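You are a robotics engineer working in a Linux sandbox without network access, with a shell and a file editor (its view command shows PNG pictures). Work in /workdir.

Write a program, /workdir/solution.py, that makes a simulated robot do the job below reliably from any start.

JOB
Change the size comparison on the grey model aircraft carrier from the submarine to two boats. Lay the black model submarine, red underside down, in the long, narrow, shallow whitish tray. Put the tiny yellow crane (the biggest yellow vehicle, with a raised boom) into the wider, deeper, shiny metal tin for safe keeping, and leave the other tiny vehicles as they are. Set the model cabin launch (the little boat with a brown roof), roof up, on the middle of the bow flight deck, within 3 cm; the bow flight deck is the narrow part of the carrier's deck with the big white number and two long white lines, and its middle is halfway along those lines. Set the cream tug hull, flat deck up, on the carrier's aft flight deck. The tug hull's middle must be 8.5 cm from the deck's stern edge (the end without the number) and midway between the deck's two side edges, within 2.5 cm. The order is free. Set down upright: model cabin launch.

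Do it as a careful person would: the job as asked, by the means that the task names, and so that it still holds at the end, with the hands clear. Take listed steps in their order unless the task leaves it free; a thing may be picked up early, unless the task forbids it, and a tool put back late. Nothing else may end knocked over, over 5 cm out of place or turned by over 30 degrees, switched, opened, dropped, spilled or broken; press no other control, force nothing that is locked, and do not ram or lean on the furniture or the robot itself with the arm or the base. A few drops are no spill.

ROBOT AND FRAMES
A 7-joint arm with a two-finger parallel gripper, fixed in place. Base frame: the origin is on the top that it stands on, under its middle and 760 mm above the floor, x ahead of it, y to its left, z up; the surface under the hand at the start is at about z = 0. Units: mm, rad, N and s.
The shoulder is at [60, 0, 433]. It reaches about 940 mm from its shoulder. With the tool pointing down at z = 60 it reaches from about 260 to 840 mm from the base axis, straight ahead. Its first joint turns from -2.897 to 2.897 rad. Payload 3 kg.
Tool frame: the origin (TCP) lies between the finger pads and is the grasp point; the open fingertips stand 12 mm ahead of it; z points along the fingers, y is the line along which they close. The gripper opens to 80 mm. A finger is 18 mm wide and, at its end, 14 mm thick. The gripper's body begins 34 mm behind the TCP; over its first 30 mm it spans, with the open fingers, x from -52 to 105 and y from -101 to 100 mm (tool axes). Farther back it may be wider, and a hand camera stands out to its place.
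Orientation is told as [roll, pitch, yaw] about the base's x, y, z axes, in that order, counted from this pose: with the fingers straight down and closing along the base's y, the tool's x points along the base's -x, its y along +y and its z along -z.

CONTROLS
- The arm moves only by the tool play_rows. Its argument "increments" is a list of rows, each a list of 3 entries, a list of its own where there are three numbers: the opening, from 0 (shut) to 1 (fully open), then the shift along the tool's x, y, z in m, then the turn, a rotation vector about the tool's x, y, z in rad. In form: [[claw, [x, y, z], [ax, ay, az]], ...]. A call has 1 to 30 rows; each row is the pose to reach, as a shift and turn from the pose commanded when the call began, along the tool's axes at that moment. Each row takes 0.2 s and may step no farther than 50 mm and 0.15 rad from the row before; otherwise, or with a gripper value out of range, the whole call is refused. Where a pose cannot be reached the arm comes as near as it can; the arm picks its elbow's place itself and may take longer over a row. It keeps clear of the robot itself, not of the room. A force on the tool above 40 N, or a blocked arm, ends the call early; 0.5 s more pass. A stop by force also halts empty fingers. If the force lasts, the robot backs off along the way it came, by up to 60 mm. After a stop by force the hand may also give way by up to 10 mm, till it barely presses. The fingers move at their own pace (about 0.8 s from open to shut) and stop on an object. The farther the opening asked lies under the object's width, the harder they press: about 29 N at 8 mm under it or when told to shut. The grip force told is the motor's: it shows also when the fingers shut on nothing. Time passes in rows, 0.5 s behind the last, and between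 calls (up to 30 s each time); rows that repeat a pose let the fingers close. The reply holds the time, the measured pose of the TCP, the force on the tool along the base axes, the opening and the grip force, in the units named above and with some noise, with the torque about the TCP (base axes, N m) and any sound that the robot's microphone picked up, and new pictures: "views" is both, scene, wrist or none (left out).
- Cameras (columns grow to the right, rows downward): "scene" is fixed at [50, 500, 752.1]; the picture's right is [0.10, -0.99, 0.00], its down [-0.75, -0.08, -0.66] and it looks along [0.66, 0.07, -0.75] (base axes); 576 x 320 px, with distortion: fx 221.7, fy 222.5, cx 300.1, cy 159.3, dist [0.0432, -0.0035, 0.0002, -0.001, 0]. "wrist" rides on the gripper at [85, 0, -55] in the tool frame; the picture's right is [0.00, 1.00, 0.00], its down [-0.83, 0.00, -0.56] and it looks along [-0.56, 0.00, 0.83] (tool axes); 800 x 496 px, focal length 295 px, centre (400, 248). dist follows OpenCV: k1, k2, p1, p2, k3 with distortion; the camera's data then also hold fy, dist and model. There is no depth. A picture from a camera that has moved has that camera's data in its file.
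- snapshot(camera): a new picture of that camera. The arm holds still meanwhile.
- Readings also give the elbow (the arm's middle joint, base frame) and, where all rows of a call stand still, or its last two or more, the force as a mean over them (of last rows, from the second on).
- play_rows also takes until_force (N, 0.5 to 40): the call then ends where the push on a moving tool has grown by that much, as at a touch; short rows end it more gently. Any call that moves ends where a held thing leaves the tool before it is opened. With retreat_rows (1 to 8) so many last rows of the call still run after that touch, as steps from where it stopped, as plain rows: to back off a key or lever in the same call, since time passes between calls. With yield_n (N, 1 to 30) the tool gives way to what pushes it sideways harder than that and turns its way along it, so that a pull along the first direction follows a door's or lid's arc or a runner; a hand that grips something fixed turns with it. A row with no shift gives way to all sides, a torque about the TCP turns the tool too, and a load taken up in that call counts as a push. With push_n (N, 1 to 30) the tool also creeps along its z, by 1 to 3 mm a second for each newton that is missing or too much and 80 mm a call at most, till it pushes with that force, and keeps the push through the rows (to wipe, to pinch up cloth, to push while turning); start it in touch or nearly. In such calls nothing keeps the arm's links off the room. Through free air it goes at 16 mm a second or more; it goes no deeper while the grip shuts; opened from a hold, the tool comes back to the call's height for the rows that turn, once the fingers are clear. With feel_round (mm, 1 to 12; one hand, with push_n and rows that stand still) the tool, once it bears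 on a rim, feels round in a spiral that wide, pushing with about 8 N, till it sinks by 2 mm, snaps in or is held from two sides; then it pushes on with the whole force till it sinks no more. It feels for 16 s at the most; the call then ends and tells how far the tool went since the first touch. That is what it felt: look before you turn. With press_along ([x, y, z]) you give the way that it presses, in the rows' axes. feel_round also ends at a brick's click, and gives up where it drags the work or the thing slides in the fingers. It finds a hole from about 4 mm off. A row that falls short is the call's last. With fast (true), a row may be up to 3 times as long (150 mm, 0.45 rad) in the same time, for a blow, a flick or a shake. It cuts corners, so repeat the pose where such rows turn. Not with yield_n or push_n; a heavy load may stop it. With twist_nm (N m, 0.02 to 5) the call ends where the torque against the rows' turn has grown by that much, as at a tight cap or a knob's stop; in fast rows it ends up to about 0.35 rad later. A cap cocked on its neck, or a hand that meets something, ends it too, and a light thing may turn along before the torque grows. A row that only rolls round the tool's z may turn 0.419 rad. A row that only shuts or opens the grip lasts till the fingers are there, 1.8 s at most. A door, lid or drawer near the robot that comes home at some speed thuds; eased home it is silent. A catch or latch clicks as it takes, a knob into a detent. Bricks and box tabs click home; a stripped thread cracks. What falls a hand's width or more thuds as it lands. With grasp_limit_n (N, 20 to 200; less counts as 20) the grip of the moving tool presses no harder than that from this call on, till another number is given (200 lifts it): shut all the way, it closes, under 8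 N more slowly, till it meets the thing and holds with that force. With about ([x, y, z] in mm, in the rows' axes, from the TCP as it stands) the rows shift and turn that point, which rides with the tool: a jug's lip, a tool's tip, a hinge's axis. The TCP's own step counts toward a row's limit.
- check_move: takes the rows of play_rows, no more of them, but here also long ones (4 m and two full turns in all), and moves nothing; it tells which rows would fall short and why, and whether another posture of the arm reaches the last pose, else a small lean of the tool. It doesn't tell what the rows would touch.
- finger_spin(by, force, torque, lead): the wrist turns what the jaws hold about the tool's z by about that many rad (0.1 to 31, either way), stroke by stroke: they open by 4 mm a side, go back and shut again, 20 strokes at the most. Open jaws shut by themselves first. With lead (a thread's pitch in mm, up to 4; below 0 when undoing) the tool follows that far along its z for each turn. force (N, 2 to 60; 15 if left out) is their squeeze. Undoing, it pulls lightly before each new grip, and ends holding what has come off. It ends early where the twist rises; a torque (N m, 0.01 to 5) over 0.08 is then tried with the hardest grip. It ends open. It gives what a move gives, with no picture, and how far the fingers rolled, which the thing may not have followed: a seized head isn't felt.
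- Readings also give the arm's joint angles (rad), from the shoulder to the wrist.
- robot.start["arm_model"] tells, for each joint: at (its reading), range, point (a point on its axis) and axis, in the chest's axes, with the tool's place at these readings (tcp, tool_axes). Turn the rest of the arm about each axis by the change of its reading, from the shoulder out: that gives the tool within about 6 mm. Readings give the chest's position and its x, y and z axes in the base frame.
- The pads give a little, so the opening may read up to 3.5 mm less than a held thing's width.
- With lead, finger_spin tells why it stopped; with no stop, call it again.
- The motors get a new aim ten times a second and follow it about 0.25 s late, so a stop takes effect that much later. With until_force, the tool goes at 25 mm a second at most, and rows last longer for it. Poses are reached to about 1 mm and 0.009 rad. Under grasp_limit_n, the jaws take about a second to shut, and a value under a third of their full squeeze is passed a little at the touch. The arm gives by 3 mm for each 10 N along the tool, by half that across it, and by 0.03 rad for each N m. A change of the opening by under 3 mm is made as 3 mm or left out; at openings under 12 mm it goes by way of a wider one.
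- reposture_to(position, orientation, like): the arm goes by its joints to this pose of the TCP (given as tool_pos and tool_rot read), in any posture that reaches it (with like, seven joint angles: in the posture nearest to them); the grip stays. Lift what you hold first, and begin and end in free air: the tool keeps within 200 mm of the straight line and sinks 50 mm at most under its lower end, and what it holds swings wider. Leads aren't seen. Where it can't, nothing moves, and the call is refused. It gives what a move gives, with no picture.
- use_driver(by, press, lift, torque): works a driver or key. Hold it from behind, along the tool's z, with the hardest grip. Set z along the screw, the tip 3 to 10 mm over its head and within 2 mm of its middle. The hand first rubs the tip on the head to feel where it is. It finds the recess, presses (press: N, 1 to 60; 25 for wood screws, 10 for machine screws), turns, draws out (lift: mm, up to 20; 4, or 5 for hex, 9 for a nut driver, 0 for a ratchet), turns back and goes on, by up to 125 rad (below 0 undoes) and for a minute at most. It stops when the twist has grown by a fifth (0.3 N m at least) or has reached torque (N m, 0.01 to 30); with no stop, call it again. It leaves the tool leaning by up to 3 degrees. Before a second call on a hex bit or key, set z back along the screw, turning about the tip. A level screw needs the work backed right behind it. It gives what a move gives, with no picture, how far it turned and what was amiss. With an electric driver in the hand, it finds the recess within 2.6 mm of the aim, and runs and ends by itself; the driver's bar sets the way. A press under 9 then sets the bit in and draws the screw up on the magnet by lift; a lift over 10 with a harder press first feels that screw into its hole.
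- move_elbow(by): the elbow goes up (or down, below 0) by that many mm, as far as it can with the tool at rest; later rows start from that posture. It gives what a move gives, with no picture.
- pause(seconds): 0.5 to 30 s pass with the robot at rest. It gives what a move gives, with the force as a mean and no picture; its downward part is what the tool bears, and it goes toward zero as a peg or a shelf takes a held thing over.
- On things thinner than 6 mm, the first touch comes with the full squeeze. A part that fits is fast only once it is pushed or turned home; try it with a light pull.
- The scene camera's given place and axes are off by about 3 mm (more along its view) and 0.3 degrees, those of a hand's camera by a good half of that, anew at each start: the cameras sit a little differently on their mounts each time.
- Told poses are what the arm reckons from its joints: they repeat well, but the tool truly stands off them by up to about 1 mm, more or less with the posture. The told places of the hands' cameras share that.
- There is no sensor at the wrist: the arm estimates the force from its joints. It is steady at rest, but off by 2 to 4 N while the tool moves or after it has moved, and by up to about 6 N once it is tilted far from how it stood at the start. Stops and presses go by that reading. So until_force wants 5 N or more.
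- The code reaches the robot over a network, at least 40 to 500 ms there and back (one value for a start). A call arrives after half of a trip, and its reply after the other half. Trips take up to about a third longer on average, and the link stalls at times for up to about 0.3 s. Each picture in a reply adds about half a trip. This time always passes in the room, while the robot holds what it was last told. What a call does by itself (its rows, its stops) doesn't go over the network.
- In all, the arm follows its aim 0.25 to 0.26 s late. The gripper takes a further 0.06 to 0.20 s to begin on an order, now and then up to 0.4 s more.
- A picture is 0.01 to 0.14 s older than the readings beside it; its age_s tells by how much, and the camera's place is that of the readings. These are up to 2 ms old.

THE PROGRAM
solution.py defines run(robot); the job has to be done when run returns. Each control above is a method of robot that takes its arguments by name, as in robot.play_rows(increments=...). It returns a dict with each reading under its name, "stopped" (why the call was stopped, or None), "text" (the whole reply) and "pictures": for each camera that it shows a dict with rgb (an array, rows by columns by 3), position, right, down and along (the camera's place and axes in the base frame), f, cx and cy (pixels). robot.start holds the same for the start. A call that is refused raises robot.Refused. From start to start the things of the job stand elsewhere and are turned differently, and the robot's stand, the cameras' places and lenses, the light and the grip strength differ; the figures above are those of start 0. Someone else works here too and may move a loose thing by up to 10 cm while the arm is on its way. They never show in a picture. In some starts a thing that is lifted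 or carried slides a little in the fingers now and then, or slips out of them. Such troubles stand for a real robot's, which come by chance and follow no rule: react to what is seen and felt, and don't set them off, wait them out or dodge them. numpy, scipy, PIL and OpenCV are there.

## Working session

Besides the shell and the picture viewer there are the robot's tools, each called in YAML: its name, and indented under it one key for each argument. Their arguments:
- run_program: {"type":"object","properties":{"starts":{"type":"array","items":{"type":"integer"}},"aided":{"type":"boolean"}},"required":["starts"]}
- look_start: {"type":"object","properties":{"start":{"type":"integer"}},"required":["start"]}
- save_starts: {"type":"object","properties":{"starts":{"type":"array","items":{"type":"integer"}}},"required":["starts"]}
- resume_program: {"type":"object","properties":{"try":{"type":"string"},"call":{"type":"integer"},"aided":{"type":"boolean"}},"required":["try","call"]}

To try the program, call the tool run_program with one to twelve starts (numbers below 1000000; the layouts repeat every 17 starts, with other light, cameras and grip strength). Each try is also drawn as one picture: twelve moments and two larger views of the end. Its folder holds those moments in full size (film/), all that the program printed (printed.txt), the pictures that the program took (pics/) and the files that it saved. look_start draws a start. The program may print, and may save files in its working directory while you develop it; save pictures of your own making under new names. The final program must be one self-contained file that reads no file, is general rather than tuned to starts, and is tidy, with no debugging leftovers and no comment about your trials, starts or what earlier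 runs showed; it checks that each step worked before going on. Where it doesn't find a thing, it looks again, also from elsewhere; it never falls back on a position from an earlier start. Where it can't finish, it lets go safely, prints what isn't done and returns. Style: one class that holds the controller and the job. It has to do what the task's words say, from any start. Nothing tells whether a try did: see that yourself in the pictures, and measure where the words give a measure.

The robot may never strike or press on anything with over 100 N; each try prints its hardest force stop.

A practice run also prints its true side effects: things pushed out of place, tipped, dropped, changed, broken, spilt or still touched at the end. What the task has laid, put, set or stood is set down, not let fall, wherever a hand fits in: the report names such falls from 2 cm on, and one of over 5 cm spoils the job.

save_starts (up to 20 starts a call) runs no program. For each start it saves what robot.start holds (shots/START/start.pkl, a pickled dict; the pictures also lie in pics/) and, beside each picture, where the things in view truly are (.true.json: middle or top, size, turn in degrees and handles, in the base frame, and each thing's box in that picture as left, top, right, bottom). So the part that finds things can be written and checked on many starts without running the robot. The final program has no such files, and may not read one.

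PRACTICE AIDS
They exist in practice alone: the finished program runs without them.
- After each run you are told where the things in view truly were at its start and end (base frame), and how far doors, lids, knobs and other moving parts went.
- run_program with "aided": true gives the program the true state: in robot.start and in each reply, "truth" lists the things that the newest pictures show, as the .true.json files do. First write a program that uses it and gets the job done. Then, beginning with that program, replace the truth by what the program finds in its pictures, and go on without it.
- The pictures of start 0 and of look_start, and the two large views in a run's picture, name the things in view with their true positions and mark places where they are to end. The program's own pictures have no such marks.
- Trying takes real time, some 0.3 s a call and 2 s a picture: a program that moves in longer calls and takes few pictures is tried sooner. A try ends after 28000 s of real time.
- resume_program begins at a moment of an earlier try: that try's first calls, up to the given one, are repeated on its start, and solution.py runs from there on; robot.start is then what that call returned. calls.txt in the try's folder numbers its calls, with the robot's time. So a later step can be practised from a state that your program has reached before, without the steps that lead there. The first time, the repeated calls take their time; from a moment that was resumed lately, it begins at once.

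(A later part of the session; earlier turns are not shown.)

```bash
cd /workdir; ls; ls runs; cat dev/aided.py
```

```text
dev
pics
runs
shots
solution.py
start0
002_start0
003_start0
004_start0
005_start0
005_start1
005_start2
005_start8
006_start0
006_start1
006_start14
006_start15
006_start2
006_start3
006_start5
006_start8
import itertools, pickle, time
import cv2
import numpy as np
from scipy.spatial.transform import Rotation

DOWN = np.diag([-1.0, 1.0, -1.0])
CAMERA_AT = np.array([85.0, 0.0, -55.0])
CAMERA_ALONG = np.array([-0.562, 0.0, 0.827])
HAND = [(-21, 21, -101, 101, -60, -34), (-32, 32, -104, 104, -100, -60), (-53, -20, -17, 17, -78, -41),
        (68, 107, -15, 15, -80, -40), (30, 85, -7, 7, -105, -60), (-50, 50, -50, 50, -250, -100)]
STAND = [(-240, 143, -135, 222, 100)]
CLUTTER_Z = 32.0
DECK_Z = 82.0
SOLIDS = {
    'carrier': [(-275, 305, -125, 100, -52), (-283, 287, -88, 66, 0), (-110, 62, 60, 90, 0), (-100, -41, -80, -34, 87),
                (116, 128, -82, -71, 35), (-196, -184, -54, -43, 17), (30, 83, -7, 19, 13)],
    'submarine': [(-75, 75, -9, 9, 18), (-64, -55, -12, 12, 22), (30, 49, -4, 4, 34)],
    'crane': [(-9, 10, -4, 4, 21)],
    'launch': [(-27, 27, -10, 10, 12), (-17, 8, -8, 8, 22), (-3, 2, -2, 2, 31)],
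    'tug': [(-50, 50, -18, 18, 20)],
    'tray': [(-90, 90, -28, 28, 14)],
    'tin': [(-65, 65, -45, 45, 28)],
}
# along, turn (deg), tip height, width, opening, cost
GRIPS = {'submarine': [(6.0, 0, 4.5, 17.5, 34.0, 0), (-16.0, 0, 4.5, 17.5, 34.0, 6), (18.0, 0, 4.5, 17.5, 34.0, 6)],
         'crane': [(-1.0, 0, 2.5, 6.0, 24.0, 0)] + [(0.0, t, 2.5, 17.0, 32.0, c) for t, c in ((-20, 6), (20, 6), (90, 10), (-40, 14), (40, 14), (75, 16), (105, 16), (60, 22), (120, 22))],
         'launch': [(-2.0, 0, 2.5, 20.0, 36.0, 0), (-2.0, 0, 2.5, 20.0, 29.0, 8), (-4.5, 90, 14.0, 24.0, 34.0, 15)],
         'tug': [(0.0, 0, 2.5, 36.0, 54.0, 0), (-14.0, 0, 2.5, 36.0, 54.0, 6), (12.0, 0, 2.5, 36.0, 54.0, 6)]}
BOW_GOAL, AFT_GOAL = (175.0, -16.0), (-190.0, -1.0)
NAMES = {'submarine': 'model submarine', 'crane': 'tiny crash crane', 'launch': 'model cabin launch', 'tug': 'tug hull', 'tray': 'weighing tray', 'tin': 'offcut tin'}

class Trouble(Exception):
    pass

def wrap(a): return (a + np.pi) % (2 * np.pi) - np.pi
def turn_z(a):
    c, s = np.cos(a), np.sin(a)
    return np.array([[c, -s, 0], [s, c, 0], [0, 0, 1.0]])
def attitude(pose): return Rotation.from_euler('xyz', pose[3:]).as_matrix() @ DOWN
def placed(place, points): return np.asarray(points, float) @ turn_z(place[3]).T + place[:3]
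def box_points(boxes, step=6.0):
    out = []
    for b in boxes:
        axes = [np.linspace(lo, hi, int(np.ceil((hi - lo) / step)) + 1) for lo, hi in zip(b[0::2], b[1::2])]
        g = np.stack(np.meshgrid(*axes, indexing='ij'), -1).reshape(-1, 3)
        out.append(g[((g == b[0::2]) | (g == b[1::2])).sum(1) >= 1])
    return np.vstack(out)

class Job:
    def __init__(self, robot):
        self.robot, self.state = robot, robot.start
        m = robot.start['arm_model']; chest = np.array(robot.start['chest position'])
        self.q0 = np.array(m['at']); self.q_range = np.array(m['range'])
        self.joint_points = np.array(m['point']) + chest; self.joint_axes = np.array(m['axis'])
        self.tool0 = np.array(m['tcp']) + chest, Rotation.from_matrix(np.array(m['tool_axes']).T).as_matrix()
        self.shoulder = self.joint_points[1]
        self.body = box_points(HAND)
        self.opening = 80.0
        self.places = {}
        self.load = None
        self.truth = {}; self.log = []
        self.note(robot.start)

    def say(self, *a): print('%6.1f' % self.state['clock'], *a)
    def note(self, rep):
        for t in rep.get('truth') or []:
            if 'size' not in t: continue
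            key = t['name'] + ('/top' if 'top' in t else '')
            old = self.truth.get(key)
            if old and self.load is None and 'sprue' not in key and 'tractor' not in key and np.abs(np.subtract(t.get('centre', t.get('top')), old.get('centre', old.get('top')))).max() > 3:
                self.say('   TRUTH moved', key, old.get('centre', old.get('top')), old['yaw'], '->', t.get('centre', t.get('top')), t['yaw'], t.get('tilt'), 'tcp', rep.get('tool_pos'))
            self.truth[key] = t
    def true_place(self, name):
        if name == 'carrier':
            t = self.truth['aft flight deck/top']; yaw = np.radians(t['yaw'] + 180)
            return np.r_[placed(np.r_[t['top'], yaw], [189, 2, 0]), yaw]
        if name == 'tray':
            t = self.truth['weighing tray/top']; return np.r_[t['top'][:2], 0, np.radians(t['yaw'])]
        t = self.truth[NAMES[name]]
        yaw = np.radians(t['yaw'] + {'submarine': 180, 'tug': 180, 'crane': 180 + 27}.get(name, 0))
        return np.r_[t['centre'][:2], t['foot_top_z'][0], yaw]
    def picture(self, tag):
        rep = self.robot.snapshot(camera='wrist'); self.note(rep)
        pic = rep['pictures']['wrist']
        self.log.append({'tag': tag, 'pic': {k: v for k, v in pic.items() if k != 'rgb'}, 'state': {k: v for k, v in self.state.items() if k not in ('pictures', 'truth')}, 'truth': dict(self.truth), 'held': self.load and self.load[0]})
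        pickle.dump(self.log, open('log.pkl', 'wb'))
        return pic

    # ---- arm
    def azimuth(self, p): return np.arctan2(p[1] - self.shoulder[1], p[0] - self.shoulder[0])
    def pose(self, p, roll, pitch, heading):
        mid = self.azimuth(p) + np.pi / 4
        return np.r_[p[:3], roll, pitch, mid + wrap(heading - mid)]
    def here(self): return self.pose(self.state['tool_pos'], *self.state['tool_rot'])
    def forward(self, q):
        R, t, pts, axs = np.eye(3), np.zeros(3), [], []
        for pt, ax, S in zip(self.joint_points, self.joint_axes, Rotation.from_rotvec(self.joint_axes * (q - self.q0)[:, None]).as_matrix()):
            pts.append(R @ pt + t); axs.append(R @ ax)
            t, R = t + R @ (pt - S @ pt), R @ S
        return R @ self.tool0[0] + t, R @ self.tool0[1], np.array(pts), np.array(axs)
    def posture(self, pose, swivel=0.0):
        az, R = self.azimuth(pose), attitude(pose)
        q = np.array([az - 0.6 * swivel, 0.6, swivel, 1.8, 0, 0.7, az - pose[5]]); free = [0, 1, 3, 4, 5, 6]
        for _ in range(25):
            p, Rq, pts, axs = self.forward(q)
            e = np.r_[pose[:3] - p, 300 * Rotation.from_matrix(R @ Rq.T).as_rotvec()]
            if np.linalg.norm(e) < 1: return q
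            J = np.vstack([np.cross(axs, p - pts).T, 300 * axs.T])[:, free]
            dq = np.linalg.solve(J.T @ J + 60 * np.eye(6), J.T @ e)
            q[free] += dq * min(1, 0.4 / np.abs(dq).max())
    def strain(self, pose):
        best = np.inf
        for swivel in (0.0, 0.7, -0.7):
            if best < 8: break
            q = self.posture(pose, swivel)
            if q is None:
                if np.linalg.norm(pose[:2] - self.shoulder[:2]) > 600: break
                continue
            room = np.minimum(q - self.q_range[:, 0], self.q_range[:, 1] - q)
            room[3] = min(room[3] + 0.15, q[3] - 0.72); room[4] = 1.5 - abs(q[4])
            if room.min() > 0: best = min(best, 150 * np.sum(np.maximum(0.3 - room, 0) ** 1.5) + 6 * abs(swivel))
        return best
    def rows(self, poses):
        a = self.here(); R = attitude(a)
        rows, last = [], np.zeros(3)
        for p in poses:
            w = Rotation.from_matrix(R.T @ attitude(p)).as_rotvec()
            other = w * (1 - 2 * np.pi / max(np.linalg.norm(w), 1e-6))
            last = other if np.linalg.norm(other - last) < np.linalg.norm(w - last) - 1 else w
            rows.append([self.opening / 80, (R.T @ (p[:3] - a[:3]) / 1000).tolist(), last.tolist()])
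        return rows
    def reachable(self, poses):
        keep = np.unique(np.linspace(0, len(poses) - 1, 30).round().astype(int))
        rep = self.robot.check_move(increments=self.rows([poses[i] for i in keep]))
        self.say('check', rep['text'][:30], rep['text'][-130:] if 'short' in rep['text'] else '')
        return 'would fall short' not in rep or 'row' not in str(rep['would fall short'])
    def play(self, poses, **kw):
        for i in range(0, len(poses), 26):
            self.state = self.robot.play_rows(increments=self.rows(poses[i:i + 26]), **kw); self.note(self.state)
            if self.state['stopped']:
                self.say('STOPPED', self.state['stopped'], self.state['tool_pos'], self.state['ft_force'], self.state['gripper_width'], self.state['text'].split('\n')[-1], self.state.get('sound'))
                return self.state['stopped']
            want = poses[i:i + 26][-1]
            if np.linalg.norm(self.here()[:3] - want[:3]) > 8 or np.abs(wrap(self.here()[3:] - want[3:])).max() > 0.06:
                self.say('SHORT', want.round(2), self.state['text'].replace('\n', '; ')[:600])
                return 'short'
    def paced(self, corners, step):
        corners = np.array(corners)
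        d = np.diff(corners, axis=0)
        s = np.r_[0, np.cumsum(np.maximum(np.linalg.norm(d[:, :3], axis=1) / step, np.linalg.norm(d[:, 3:], axis=1) / 0.105) + 1e-9)]
        n = int(np.ceil(s[-1])) + 1
        at = np.r_[0.5, np.arange(1, n) + 0.5 * 0, ] if False else np.interp(np.arange(1, n + 1), [0, 1, n - 1, n] if n > 2 else [0, n], [0, 0.5, n - 1.5, n - 1] if n > 2 else [0, n - 1]) * s[-1] / (n - 1)
        return list(np.stack([np.interp(at, s, c) for c in corners.T], 1))
    def grip(self, opening, **kw):
        self.opening = opening
        self.state = self.robot.play_rows(increments=[[opening / 80, [0, 0, 0], [0, 0, 0]]] * 2, **kw); self.note(self.state)

    # ---- room
    def relief(self, margin, skip=(), ground=0.0):
        m = np.full((1100, 800), ground, np.float32)
        solids = [(np.zeros(4), b) for b in STAND] + [(p, b) for n, p in self.places.items() if n not in skip for b in SOLIDS[n]]
        for p, (x0, x1, y0, y1, top) in sorted(solids, key=lambda s: s[0][2] + s[1][4]):
            x0, y0, x1, y1 = x0 - margin, y0 - margin, x1 + margin, y1 + margin
            c = placed(p, [[x0, y0, 0], [x1, y0, 0], [x1, y1, 0], [x0, y1, 0]])
            cv2.fillConvexPoly(m, np.round((c[:, :2] + [400, 1100]) * 8).astype(np.int32), float(max(p[2] + top, ground)), shift=4)
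        return m
    def lowest(self, relief, pose, points):
        w = points @ attitude(pose).T
        ij = np.clip(np.round((w[:, :2] + pose[:2] + [400, 1100]) / 2).astype(int), 0, [799, 1099])
        return float(np.max(relief[ij[:, 1], ij[:, 0]] - w[:, 2]))
    def fingers(self, opening):
        h = opening / 2
        one = box_points([(-9, 9, h, h + 14, -8, 12), (-10, 10, h + 4, h + 20, -20, -8), (-11, 11, h + 4, h + 27, -34, -20)], 3.0)
        return np.vstack([one, one * [1, -1, 1]])
    def sweep(self, corners):
        polar = np.array([np.r_[self.azimuth(p), np.linalg.norm(p[:2] - self.shoulder[:2]), p[2:]] for p in corners])
        d = np.diff(np.array(corners), axis=0)
        s = np.r_[0, np.cumsum(np.maximum(np.linalg.norm(d[:, :2], axis=1) / 10, np.linalg.norm(d[:, 3:], axis=1) / 0.06) + 1e-6)]
        at = np.linspace(0, s[-1], int(s[-1]) + 2)
        path = np.stack([np.interp(at, s, c) for c in polar.T], 1)
        path[:, :2] = self.shoulder[:2] + path[:, 1:2] * np.c_[np.cos(path[:, 0]), np.sin(path[:, 0])]
        return path
    def drawn_in(self, p, lean):
        r = p[:2] - self.shoulder[:2]; n = np.linalg.norm(r)
        return np.r_[self.shoulder[:2] + r * np.clip(n, 470, 600) / n, p[2], p[3:5] * lean, p[5]]
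    def route(self, a, b, load=None):
        relief = self.relief(12, [load[0]] if load else [], CLUTTER_Z)
        pts = np.vstack([self.body, self.fingers(max(self.opening, 36))] + ([load[1]] if load else []))
        best = None
        for extra, corners in ((0, [a, b]), (4, [a, self.drawn_in(a, 1), self.drawn_in(b, 1), b]), (10, [a, self.drawn_in(a, 0), self.drawn_in(b, 0), b])):
            path = self.sweep(corners); n = len(path)
            z = np.maximum(path[:, 2], [self.lowest(relief, p, pts) + (12 if load else 25) for p in path])
            i = 0
            while i < n - 1:
                j = i + 1 + np.argmax((z[i + 1:] - z[i]) / np.arange(1, n - i))
                z[i:j + 1] = np.linspace(z[i], z[j], j - i + 1); i = j
            path[:, 2] = z
            cost = extra + max([min(self.strain(p), 100) for p in path[3:-2:4]] + [0])
            if best is None or cost < best[0]: best = cost, path
            if cost < 10: break
        self.route_cost = best[0]
        return [a] + list(best[1]) + [b]
    def travel(self, b):
        why = self.play(self.paced(self.route(self.here(), b, self.load), 30 if self.load else 42))
        if why: raise Trouble(why)
        q = self.state['joint angles']
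        if abs(q[4]) > 1.6 or abs(q[2]) > 1.3: self.say('ODD POSTURE', q)
    def shift(self, b, step=15, **kw):
        return self.play(self.paced([self.here(), b], step), **kw)
    def view_pose(self, target, distance, heading, pitch):
        R = attitude([0, 0, 0, 0, pitch, heading])
        return self.pose(np.array(target) - R @ (CAMERA_AT + distance * CAMERA_ALONG), 0, pitch, heading)
    def look_at(self, target, distance, tag):
        now = self.here()
        opts = [self.view_pose(target, distance, self.azimuth(target) + h, p) for h in np.radians([-45, 0, 45, 90, 135, 180]) for p in (0.6, 0.4, 0.2, 0, -0.2)]
        self.travel(min(opts, key=lambda p: self.strain(p) + 40 * (0.6 - p[4]) + 4 * abs(p[5] - now[5])))
        return self.picture(tag)

    # ---- plans
    def grasp_pose(self, place, grip, flip, pitch):
        along, turn, tip = grip[:3]
        g = self.pose(placed(place, [along, 0, 0]), 0, np.radians(pitch), place[3] + np.radians(turn) + flip)
        g[2] += tip + 12 * np.cos(g[4]) + 9 * abs(np.sin(g[4])) - (1.0 if pitch else 0)
        return g
    def crowding(self, pose, opening, skip):
        if self.lowest(self.reliefs[1], pose, self.fingers(opening)) > pose[2] + 1.5: return np.inf
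        room = pose[2] - self.lowest(self.reliefs[0], pose, self.body)
        if room < 4: return np.inf
        low = pose[2] + (self.body @ attitude(pose).T)[:, 2].min()
        return max(15 - room, 0) + max(CLUTTER_Z - low, 0) * 0.7
    def goals(self, name, dest):
        if dest == 'bench':
            relief = self.relief(75, [name]); p = self.places[name]
            spots = [p[:2] + [dx, dy] for dx in range(-200, 201, 40) for dy in range(-200, 201, 40)]
            spots = [s for s in spots if relief[int((s[1] + 1100) / 2), int((s[0] + 400) / 2)] == 0 and 380 < np.linalg.norm(s - self.shoulder[:2]) < 620]
            spots.sort(key=lambda s: np.linalg.norm(s - p[:2]))
            return [(np.r_[s, 0, self.azimuth(s) + f], 0.02 * np.linalg.norm(s - p[:2])) for s in spots[:3] for f in (0, np.pi)]
        if name == 'submarine':
            t = self.places['tray']
            return [(np.r_[t[:2], 4.0, t[3] + f], 0) for f in (0, np.pi)]
        if name == 'crane':
            t = self.places['tin']
            return [(np.r_[t[:2], 4.0, t[3] + f], 2 * abs(np.sin(f))) for f in np.arange(8) * np.pi / 4]
        c = self.places['carrier']
        if name == 'tug':
            return [(np.r_[placed(c, AFT_GOAL + (0,)), c[3] + f], 0) for f in (0, np.pi)]
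        return [(np.r_[placed(c, [BOW_GOAL[0] - back, BOW_GOAL[1], 0]), c[3] + f + np.radians(off)], back * 1.2 + abs(off) * 0.4)
                for f in (0, np.pi) for off in (0, -15, 15, -30, 30, -45, 45) for back in (0, 8)]
    def moved_with(self, pose, place, goal):
        d = goal[3] - place[3]
        return self.pose(goal[:3] + turn_z(d) @ (pose[:3] - place[:3]), pose[3], pose[4], pose[5] + d)
    def load_points(self, name, place, pose):
        pts = box_points([b[:4] + (0, b[4]) for b in SOLIDS[name]])
        return name, (placed(place, pts) - pose[:3]) @ attitude(pose)
    def plan(self, name, dest):
        t0 = time.process_time()
        place = self.places[name]
        self.reliefs = self.relief(5, [name]), self.relief(1, [name] + ([dest] if dest != 'carrier' else []))
        goals = self.goals(name, dest); opts = []
        cands = sorted(((grip[5] + 0.35 * abs(pitch), grip, flip, pitch) for grip in GRIPS[name] for flip in (0, np.pi) for pitch in (0, 10, -10, 18, -18, 25, -25, 30, 35, 40)))
        for cost, grip, flip, pitch in cands:
            bound = sorted(o[0] for o in opts)[7] if len(opts) > 7 else np.inf
            if cost > bound: break
            g = self.grasp_pose(place, grip, flip, pitch)
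            cost += self.crowding(g, grip[4], ())
            if cost < bound: cost += self.strain(g)
            if cost < bound: cost += 0.3 * self.strain(g + [0, 0, 80, 0, 0, 0])
            mine = []
            for goal, extra in goals:
                if cost + extra >= bound: continue
                s = self.moved_with(g, place, goal)
                total = cost + extra + self.crowding(s, grip[3] + 8, ())
                if total < bound: total += self.strain(s)
                if total < bound: mine.append((total + 1.0 * abs(s[5] - g[5]), g, s, goal, (grip, flip, pitch)))
            opts += sorted(mine, key=lambda o: o[0])[:2]
        opts.sort(key=lambda o: o[0])
        self.say('plan', name, dest, len(opts), 'cpu %.1f' % (time.process_time() - t0))
        for cost, g, s, goal, how in opts[:8]:
            up = np.array([0, 0, 80.0, 0, 0, 0])
            legs = [self.route(self.here(), g + up), self.route(g, s, self.load_points(name, place, g))]
            path = self.paced(legs[0], 60)[::4] + [g + up, g] + self.paced(legs[1], 60)[::3] + [s]
            self.say('  option', round(cost, 1), round(self.route_cost), how, g.round(2), s.round(2))
            if self.reachable(path): return g, goal, how
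        raise Trouble('no plan')

    def inhand(self, tag):
        name = self.load[0]; t = self.truth[NAMES[name]]; h = self.here()
        self.say('   inhand', tag, ((np.array(t['centre']) - h[:3]) @ attitude(h)).round(1), 'dyaw', round(np.degrees(wrap(np.radians(t['yaw']) - h[5])), 1), 'tilt', t['tilt'], 'w', self.state['gripper_width'], 'F', self.state['grip_force'], self.state['ft_force'])

    def transfer(self, name, dest):
        up = np.array([0, 0, 1.0, 0, 0, 0])
        if dest != 'carrier':
            self.look_at(self.places[dest][:3], 240, 'look_' + dest); self.places[dest] = self.true_place(dest)
        self.places[name] = self.true_place(name)
        for _ in range(3):
            try: g, goal, (grip, flip, pitch) = self.plan(name, dest)
            except Trouble:
                dest = 'bench'; g, goal, (grip, flip, pitch) = self.plan(name, dest)
            self.opening = grip[4]
            self.travel(g + 80 * up)
            self.picture('hover_' + name); p = self.true_place(name)
            far = np.linalg.norm(p[:3] - self.places[name][:3]) > 8; self.places[name] = p
            if far: continue
            g = self.grasp_pose(p, grip, flip, pitch)
            self.shift(g + 32 * up)
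            self.picture('near_' + name); p = self.true_place(name)
            far = np.linalg.norm(p[:3] - self.places[name][:3]) > 8; self.places[name] = p
            if not far: break
        if self.shift(g, 6, until_force=7): raise Trouble('touch')
        self.shift(g, 6)
        self.grip(0.0, grasp_limit_n=24)
        if self.state['gripper_width'] < 2: raise Trouble('missed')
        g = self.here(); self.load = self.load_points(name, p, g); self.inhand('closed')
        self.picture('closed_' + name)
        try:
            why = self.shift(g + 35 * up, 10)
            self.picture('lifted_' + name); self.inhand('lifted')
            if why: raise Trouble(why)
            s = self.moved_with(g, p, goal)
            for _ in range(3):
                self.travel(s + 50 * up)
                self.picture('over_' + name); self.inhand('over')
                if dest == 'bench': break
                old = self.places[dest]; self.places[dest] = self.true_place(dest)
                if np.linalg.norm(old[:3] - self.places[dest][:3]) < 3: break
                goal = min(self.goals(name, dest), key=lambda o: abs(wrap(o[0][3] - goal[3])) + 0.01 * o[1])[0]; s = self.moved_with(g, p, goal)
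            why = self.shift(s + 20 * up, 10)
            self.picture('low_' + name); self.inhand('low')
            if why: raise Trouble(why)
            why = self.shift(s + 0.3 * up, 2.5, until_force=6)
            self.say('set err', (self.here() - s).round(3)); self.inhand('set')
        except Trouble:
            self.picture('lost_' + name); self.inhand('lost'); self.load = None
            self.shift(self.here() + 80 * up); self.opening = 80; self.picture('lost2_' + name)
            self.say('lost', self.truth[NAMES[name]])
            raise
        w = self.state['gripper_width']
        if name == 'submarine':
            self.grip(w + 2.2); self.inhand('eased'); self.shift(self.here() + 8 * up, 4); self.inhand('out')
        self.grip(w + 12); self.inhand('open')
        self.load = None
        self.shift(self.here() + 85 * up, 12)
        self.picture('after_' + name); self.places[name] = self.true_place(name)
        self.say('result', name, self.truth[NAMES[name]], 'goal', goal.round(1))
        if dest == 'bench': raise Trouble('staged')

    def run(self):
        az = self.azimuth(self.here())
        order = np.radians([-28, 12, 52])
        for a in (order if az < 0.2 else order[::-1]):
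            t = self.shoulder * [1, 1, 0] + 540 * np.array([np.cos(a), np.sin(a), 0])
            self.travel(self.view_pose(t, 460, a, 0.52)); self.picture('survey')
        self.places = {n: self.true_place(n) for n in SOLIDS}
        self.look_at(placed(self.places['carrier'], [-40, 0, 0]), 280, 'look_carrier')
        for name, dest in (('submarine', 'tray'), ('crane', 'tin'), ('launch', 'carrier'), ('tug', 'carrier')):
            for _ in range(3):
                try:
                    self.transfer(name, dest); break
                except Trouble as e:
                    self.say('TROUBLE', name, e)
                    if self.truth[NAMES[name]]['tilt'] > 20 and name != 'crane': break
                    self.places[name] = self.true_place(name)
        self.opening = 80
        self.look_at(placed(self.places['carrier'], [0, 0, 0]), 300, 'end_carrier')
        self.look_at((self.places['tin'] + self.places['tray'])[:3] / 2, 330, 'end_table')

def run(robot):
    np.set_printoptions(suppress=True, linewidth=200)
    try: Job(robot).run()
    except Trouble as e: print('GAVE UP', e)
    print(' \n' * 1500 + '.')
```

```bash
cd /workdir; cat dev/util.py; cat dev/ov1.py; cat dev/plantest.py; for s in 0 1 2 3 5 8 14 15; do echo == $s; grep -v '^ *$' runs/006_start$s/printed.txt | wc; done
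```

```text
import pickle, glob, json, cv2, numpy as np
def load(p): return pickle.load(open(p,'rb'))
def save(name, rgb): cv2.imwrite(name, cv2.cvtColor(np.ascontiguousarray(rgb), cv2.COLOR_RGB2BGR))
def grid(ims, cols):
    h=max(i.shape[0] for i in ims); w=max(i.shape[1] for i in ims)
    rows=(len(ims)+cols-1)//cols
    M=np.zeros((rows*h,cols*w,3),np.uint8)
    for k,i in enumerate(ims):
        if i.ndim==2: i=np.dstack([i]*3)
        M[(k//cols)*h:(k//cols)*h+i.shape[0],(k%cols)*w:(k%cols)*w+i.shape[1]]=i
    return M
def proj(pic,P):
    d=np.asarray(P,float)-np.asarray(pic['position'])
    z=d@np.asarray(pic['along'])
    return np.stack([pic['cx']+pic['f']*(d@np.asarray(pic['right']))/z, pic['cy']+pic['f']*(d@np.asarray(pic['down']))/z],-1)
def crop(pic,P,r=100,s=3):
    u,v=proj(pic,P)
    M=np.array([[s,0,s*(r-u)],[0,s,s*(r-v)]])
    return cv2.warpAffine(pic['rgb'],M,(int(2*r*s),int(2*r*s)),flags=cv2.INTER_CUBIC)
def ortho(pic,z,origin,yaw,xr,yr,res):
    """columns: local x; rows: local y decreasing (seen from above)"""
    xs=np.arange(xr[0],xr[1],res); ys=np.arange(yr[1],yr[0],-res)
    X,Y=np.meshgrid(xs,ys); c,s=np.cos(yaw),np.sin(yaw)
    P=np.stack([origin[0]+c*X-s*Y,origin[1]+s*X+c*Y,np.full_like(X,z,dtype=float)],-1)
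    uv=(proj(pic,P)-0.5).astype(np.float32)
    return cv2.remap(pic['rgb'],uv[...,0],uv[...,1],cv2.INTER_CUBIC)
def ticks(im,xr,yr,res,step):
    im=im.copy()
    for x in np.arange(np.ceil(xr[0]/step)*step,xr[1],step):
        u=int(round((x-xr[0])/res))
        for y in np.arange(np.ceil(yr[0]/step)*step,yr[1],step):
            v=int(round((yr[1]-y)/res)); cv2.circle(im,(u,v),1,(255,0,255),-1)
        cv2.putText(im,str(int(x)),(u-10,12),0,0.4,(0,255,0),1)
    for y in np.arange(np.ceil(yr[0]/step)*step,yr[1],step):
        v=int(round((yr[1]-y)/res)); cv2.putText(im,str(int(y)),(0,v+4),0,0.4,(0,255,0),1)
    return im
from util import *
from base import *
R='/workdir/runs/003_start0/'
def L(n,R=R): return load(glob.glob(R+'v*_'+n+'.pkl')[0])
def projd(pic,P):
    if 'dist' not in pic: return proj(pic,P)
    d=np.asarray(P,float)-pic['position']; c=np.stack([d@pic['right'],d@pic['down'],d@pic['along']],-1).reshape(-1,3)
    K=np.array([[pic['f'],0,pic['cx']],[0,pic['fy'],pic['cy']],[0,0,1]])
    return cv2.projectPoints(c,np.zeros(3),np.zeros(3),K,np.array(pic['dist'],float))[0].reshape(-1,2)
def box(im,pic,b,p,Rm,s,off,col=(0,255,0)):
    C=np.array([[x,y,z] for x in b[0:2] for y in b[2:4] for z in b[4:6]],float)@Rm.T+p
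    uv=(projd(pic,C)-off)*s
    for i in range(8):
        for j in (1,2,4):
            if not i&j: cv2.line(im,tuple(uv[i].round().astype(int)),tuple(uv[i|j].round().astype(int)),col,1,cv2.LINE_AA)
if __name__=='__main__':
    ims=[]
    for n in ['hand_side','hand_back','hand_obl','hand_front']:
        d=L(n); pic=d['pic']; p=np.array(d['last']['tool_pos']); Rm=rot_of(d['last']['tool_rot'])
        im=cv2.resize(pic['rgb'][:140,160:440],None,fx=2.5,fy=2.5,interpolation=cv2.INTER_CUBIC)
        box(im,pic,(-19,19,-101,101,-100,-34),p,Rm,2.5,(160,0))
        box(im,pic,(-52,-22,-14,14,-82,-42),p,Rm,2.5,(160,0),(255,255,0))
        box(im,pic,(74,108,-13,13,-82,-48),p,Rm,2.5,(160,0),(255,0,255))
        ims.append(im)
    save('/tmp/a.png',grid(ims,2))
    ims=[]
    RC=np.array([[0,-1,0],[1,0,0],[0,0,1.]]); pc=np.array([636,404,82.])
    for n,c in [('island',(700,322,125)),('islandtop',(700,322,125)),('mast',(713,527,100)),('masttop',(713,527,100)),('sublow',(684,212,92)),('subtop',(684,212,92))]:
        pic=L(n)['pic']; u,v=proj(pic,c); im=crop(pic,c,80,2.5); off=(u-80,v-80)
        box(im,pic,(-102,-54,-80,-46,0,45),pc,RC,2.5,off); box(im,pic,(-95,-60,-80,-50,45,86),pc,RC,2.5,off,(255,255,0))
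        box(im,pic,(118,128,-82,-72,0,36),pc,RC,2.5,off); box(im,pic,(-196,-184,-54,-43,0,18),pc,RC,2.5,off)
        ims.append(im)
    save('/tmp/b.png',grid(ims,3))
import sys, json, pickle, numpy as np
import aided as A
np.set_printoptions(suppress=True, linewidth=200)
class Mock:
    def __init__(s, n): s.start = pickle.load(open(f'/workdir/shots/{n}/start.pkl','rb'))
    def check_move(s, increments): return {'text':'ok'}
extra={6:[dict(name='model cabin launch',centre=[240,330,16],yaw=-90,size=1,foot_top_z=[0,31])]}
for n in range(17):
    r=Mock(n); j=A.Job(r)
    for c in ('scene','wrist'): j.note({'truth':json.load(open(f'/workdir/shots/{n}/pics/000_{c}.true.json'))['things']})
    j.note({'truth':extra.get(n)})
    j.places={k:j.true_place(k) for k in A.SOLIDS if k in ('carrier',) or A.NAMES[k] in j.truth or k=='tray'}
    out=[]; j.say=lambda *a: out.append(a)
    for name,dest in (('submarine','tray'),('crane','tin'),('launch','carrier'),('tug','carrier')):
        if name not in j.places: continue
        for d in (dest,'bench',dest):
            try:
                g,goal,how=j.plan(name,d); o=out[-2]
                if o[1]>8 or o[2]>15 or d=='bench': print(n,name,d,o[1],o[2],how[0][:2],round(how[1]),how[2],'goal',(A.turn_z(-j.places['carrier'][3])@(goal[:3]-j.places['carrier'][:3])).round()[:2],round(np.degrees(A.wrap(goal[3]-j.places['carrier'][3]))),out[-3][-1])
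                j.places[name]=goal
                if d==dest: break
            except A.Trouble: print(n,name,d,'NO PLAN')
== 0
     52     824    4648
== 1
     51     817    4585
== 2
     52     882    4889
== 3
     47     759    4202
== 5
     47     758    4222
== 8
     68    1313    7204
== 14
     49     687    3808
== 15
     45     786    4310
```

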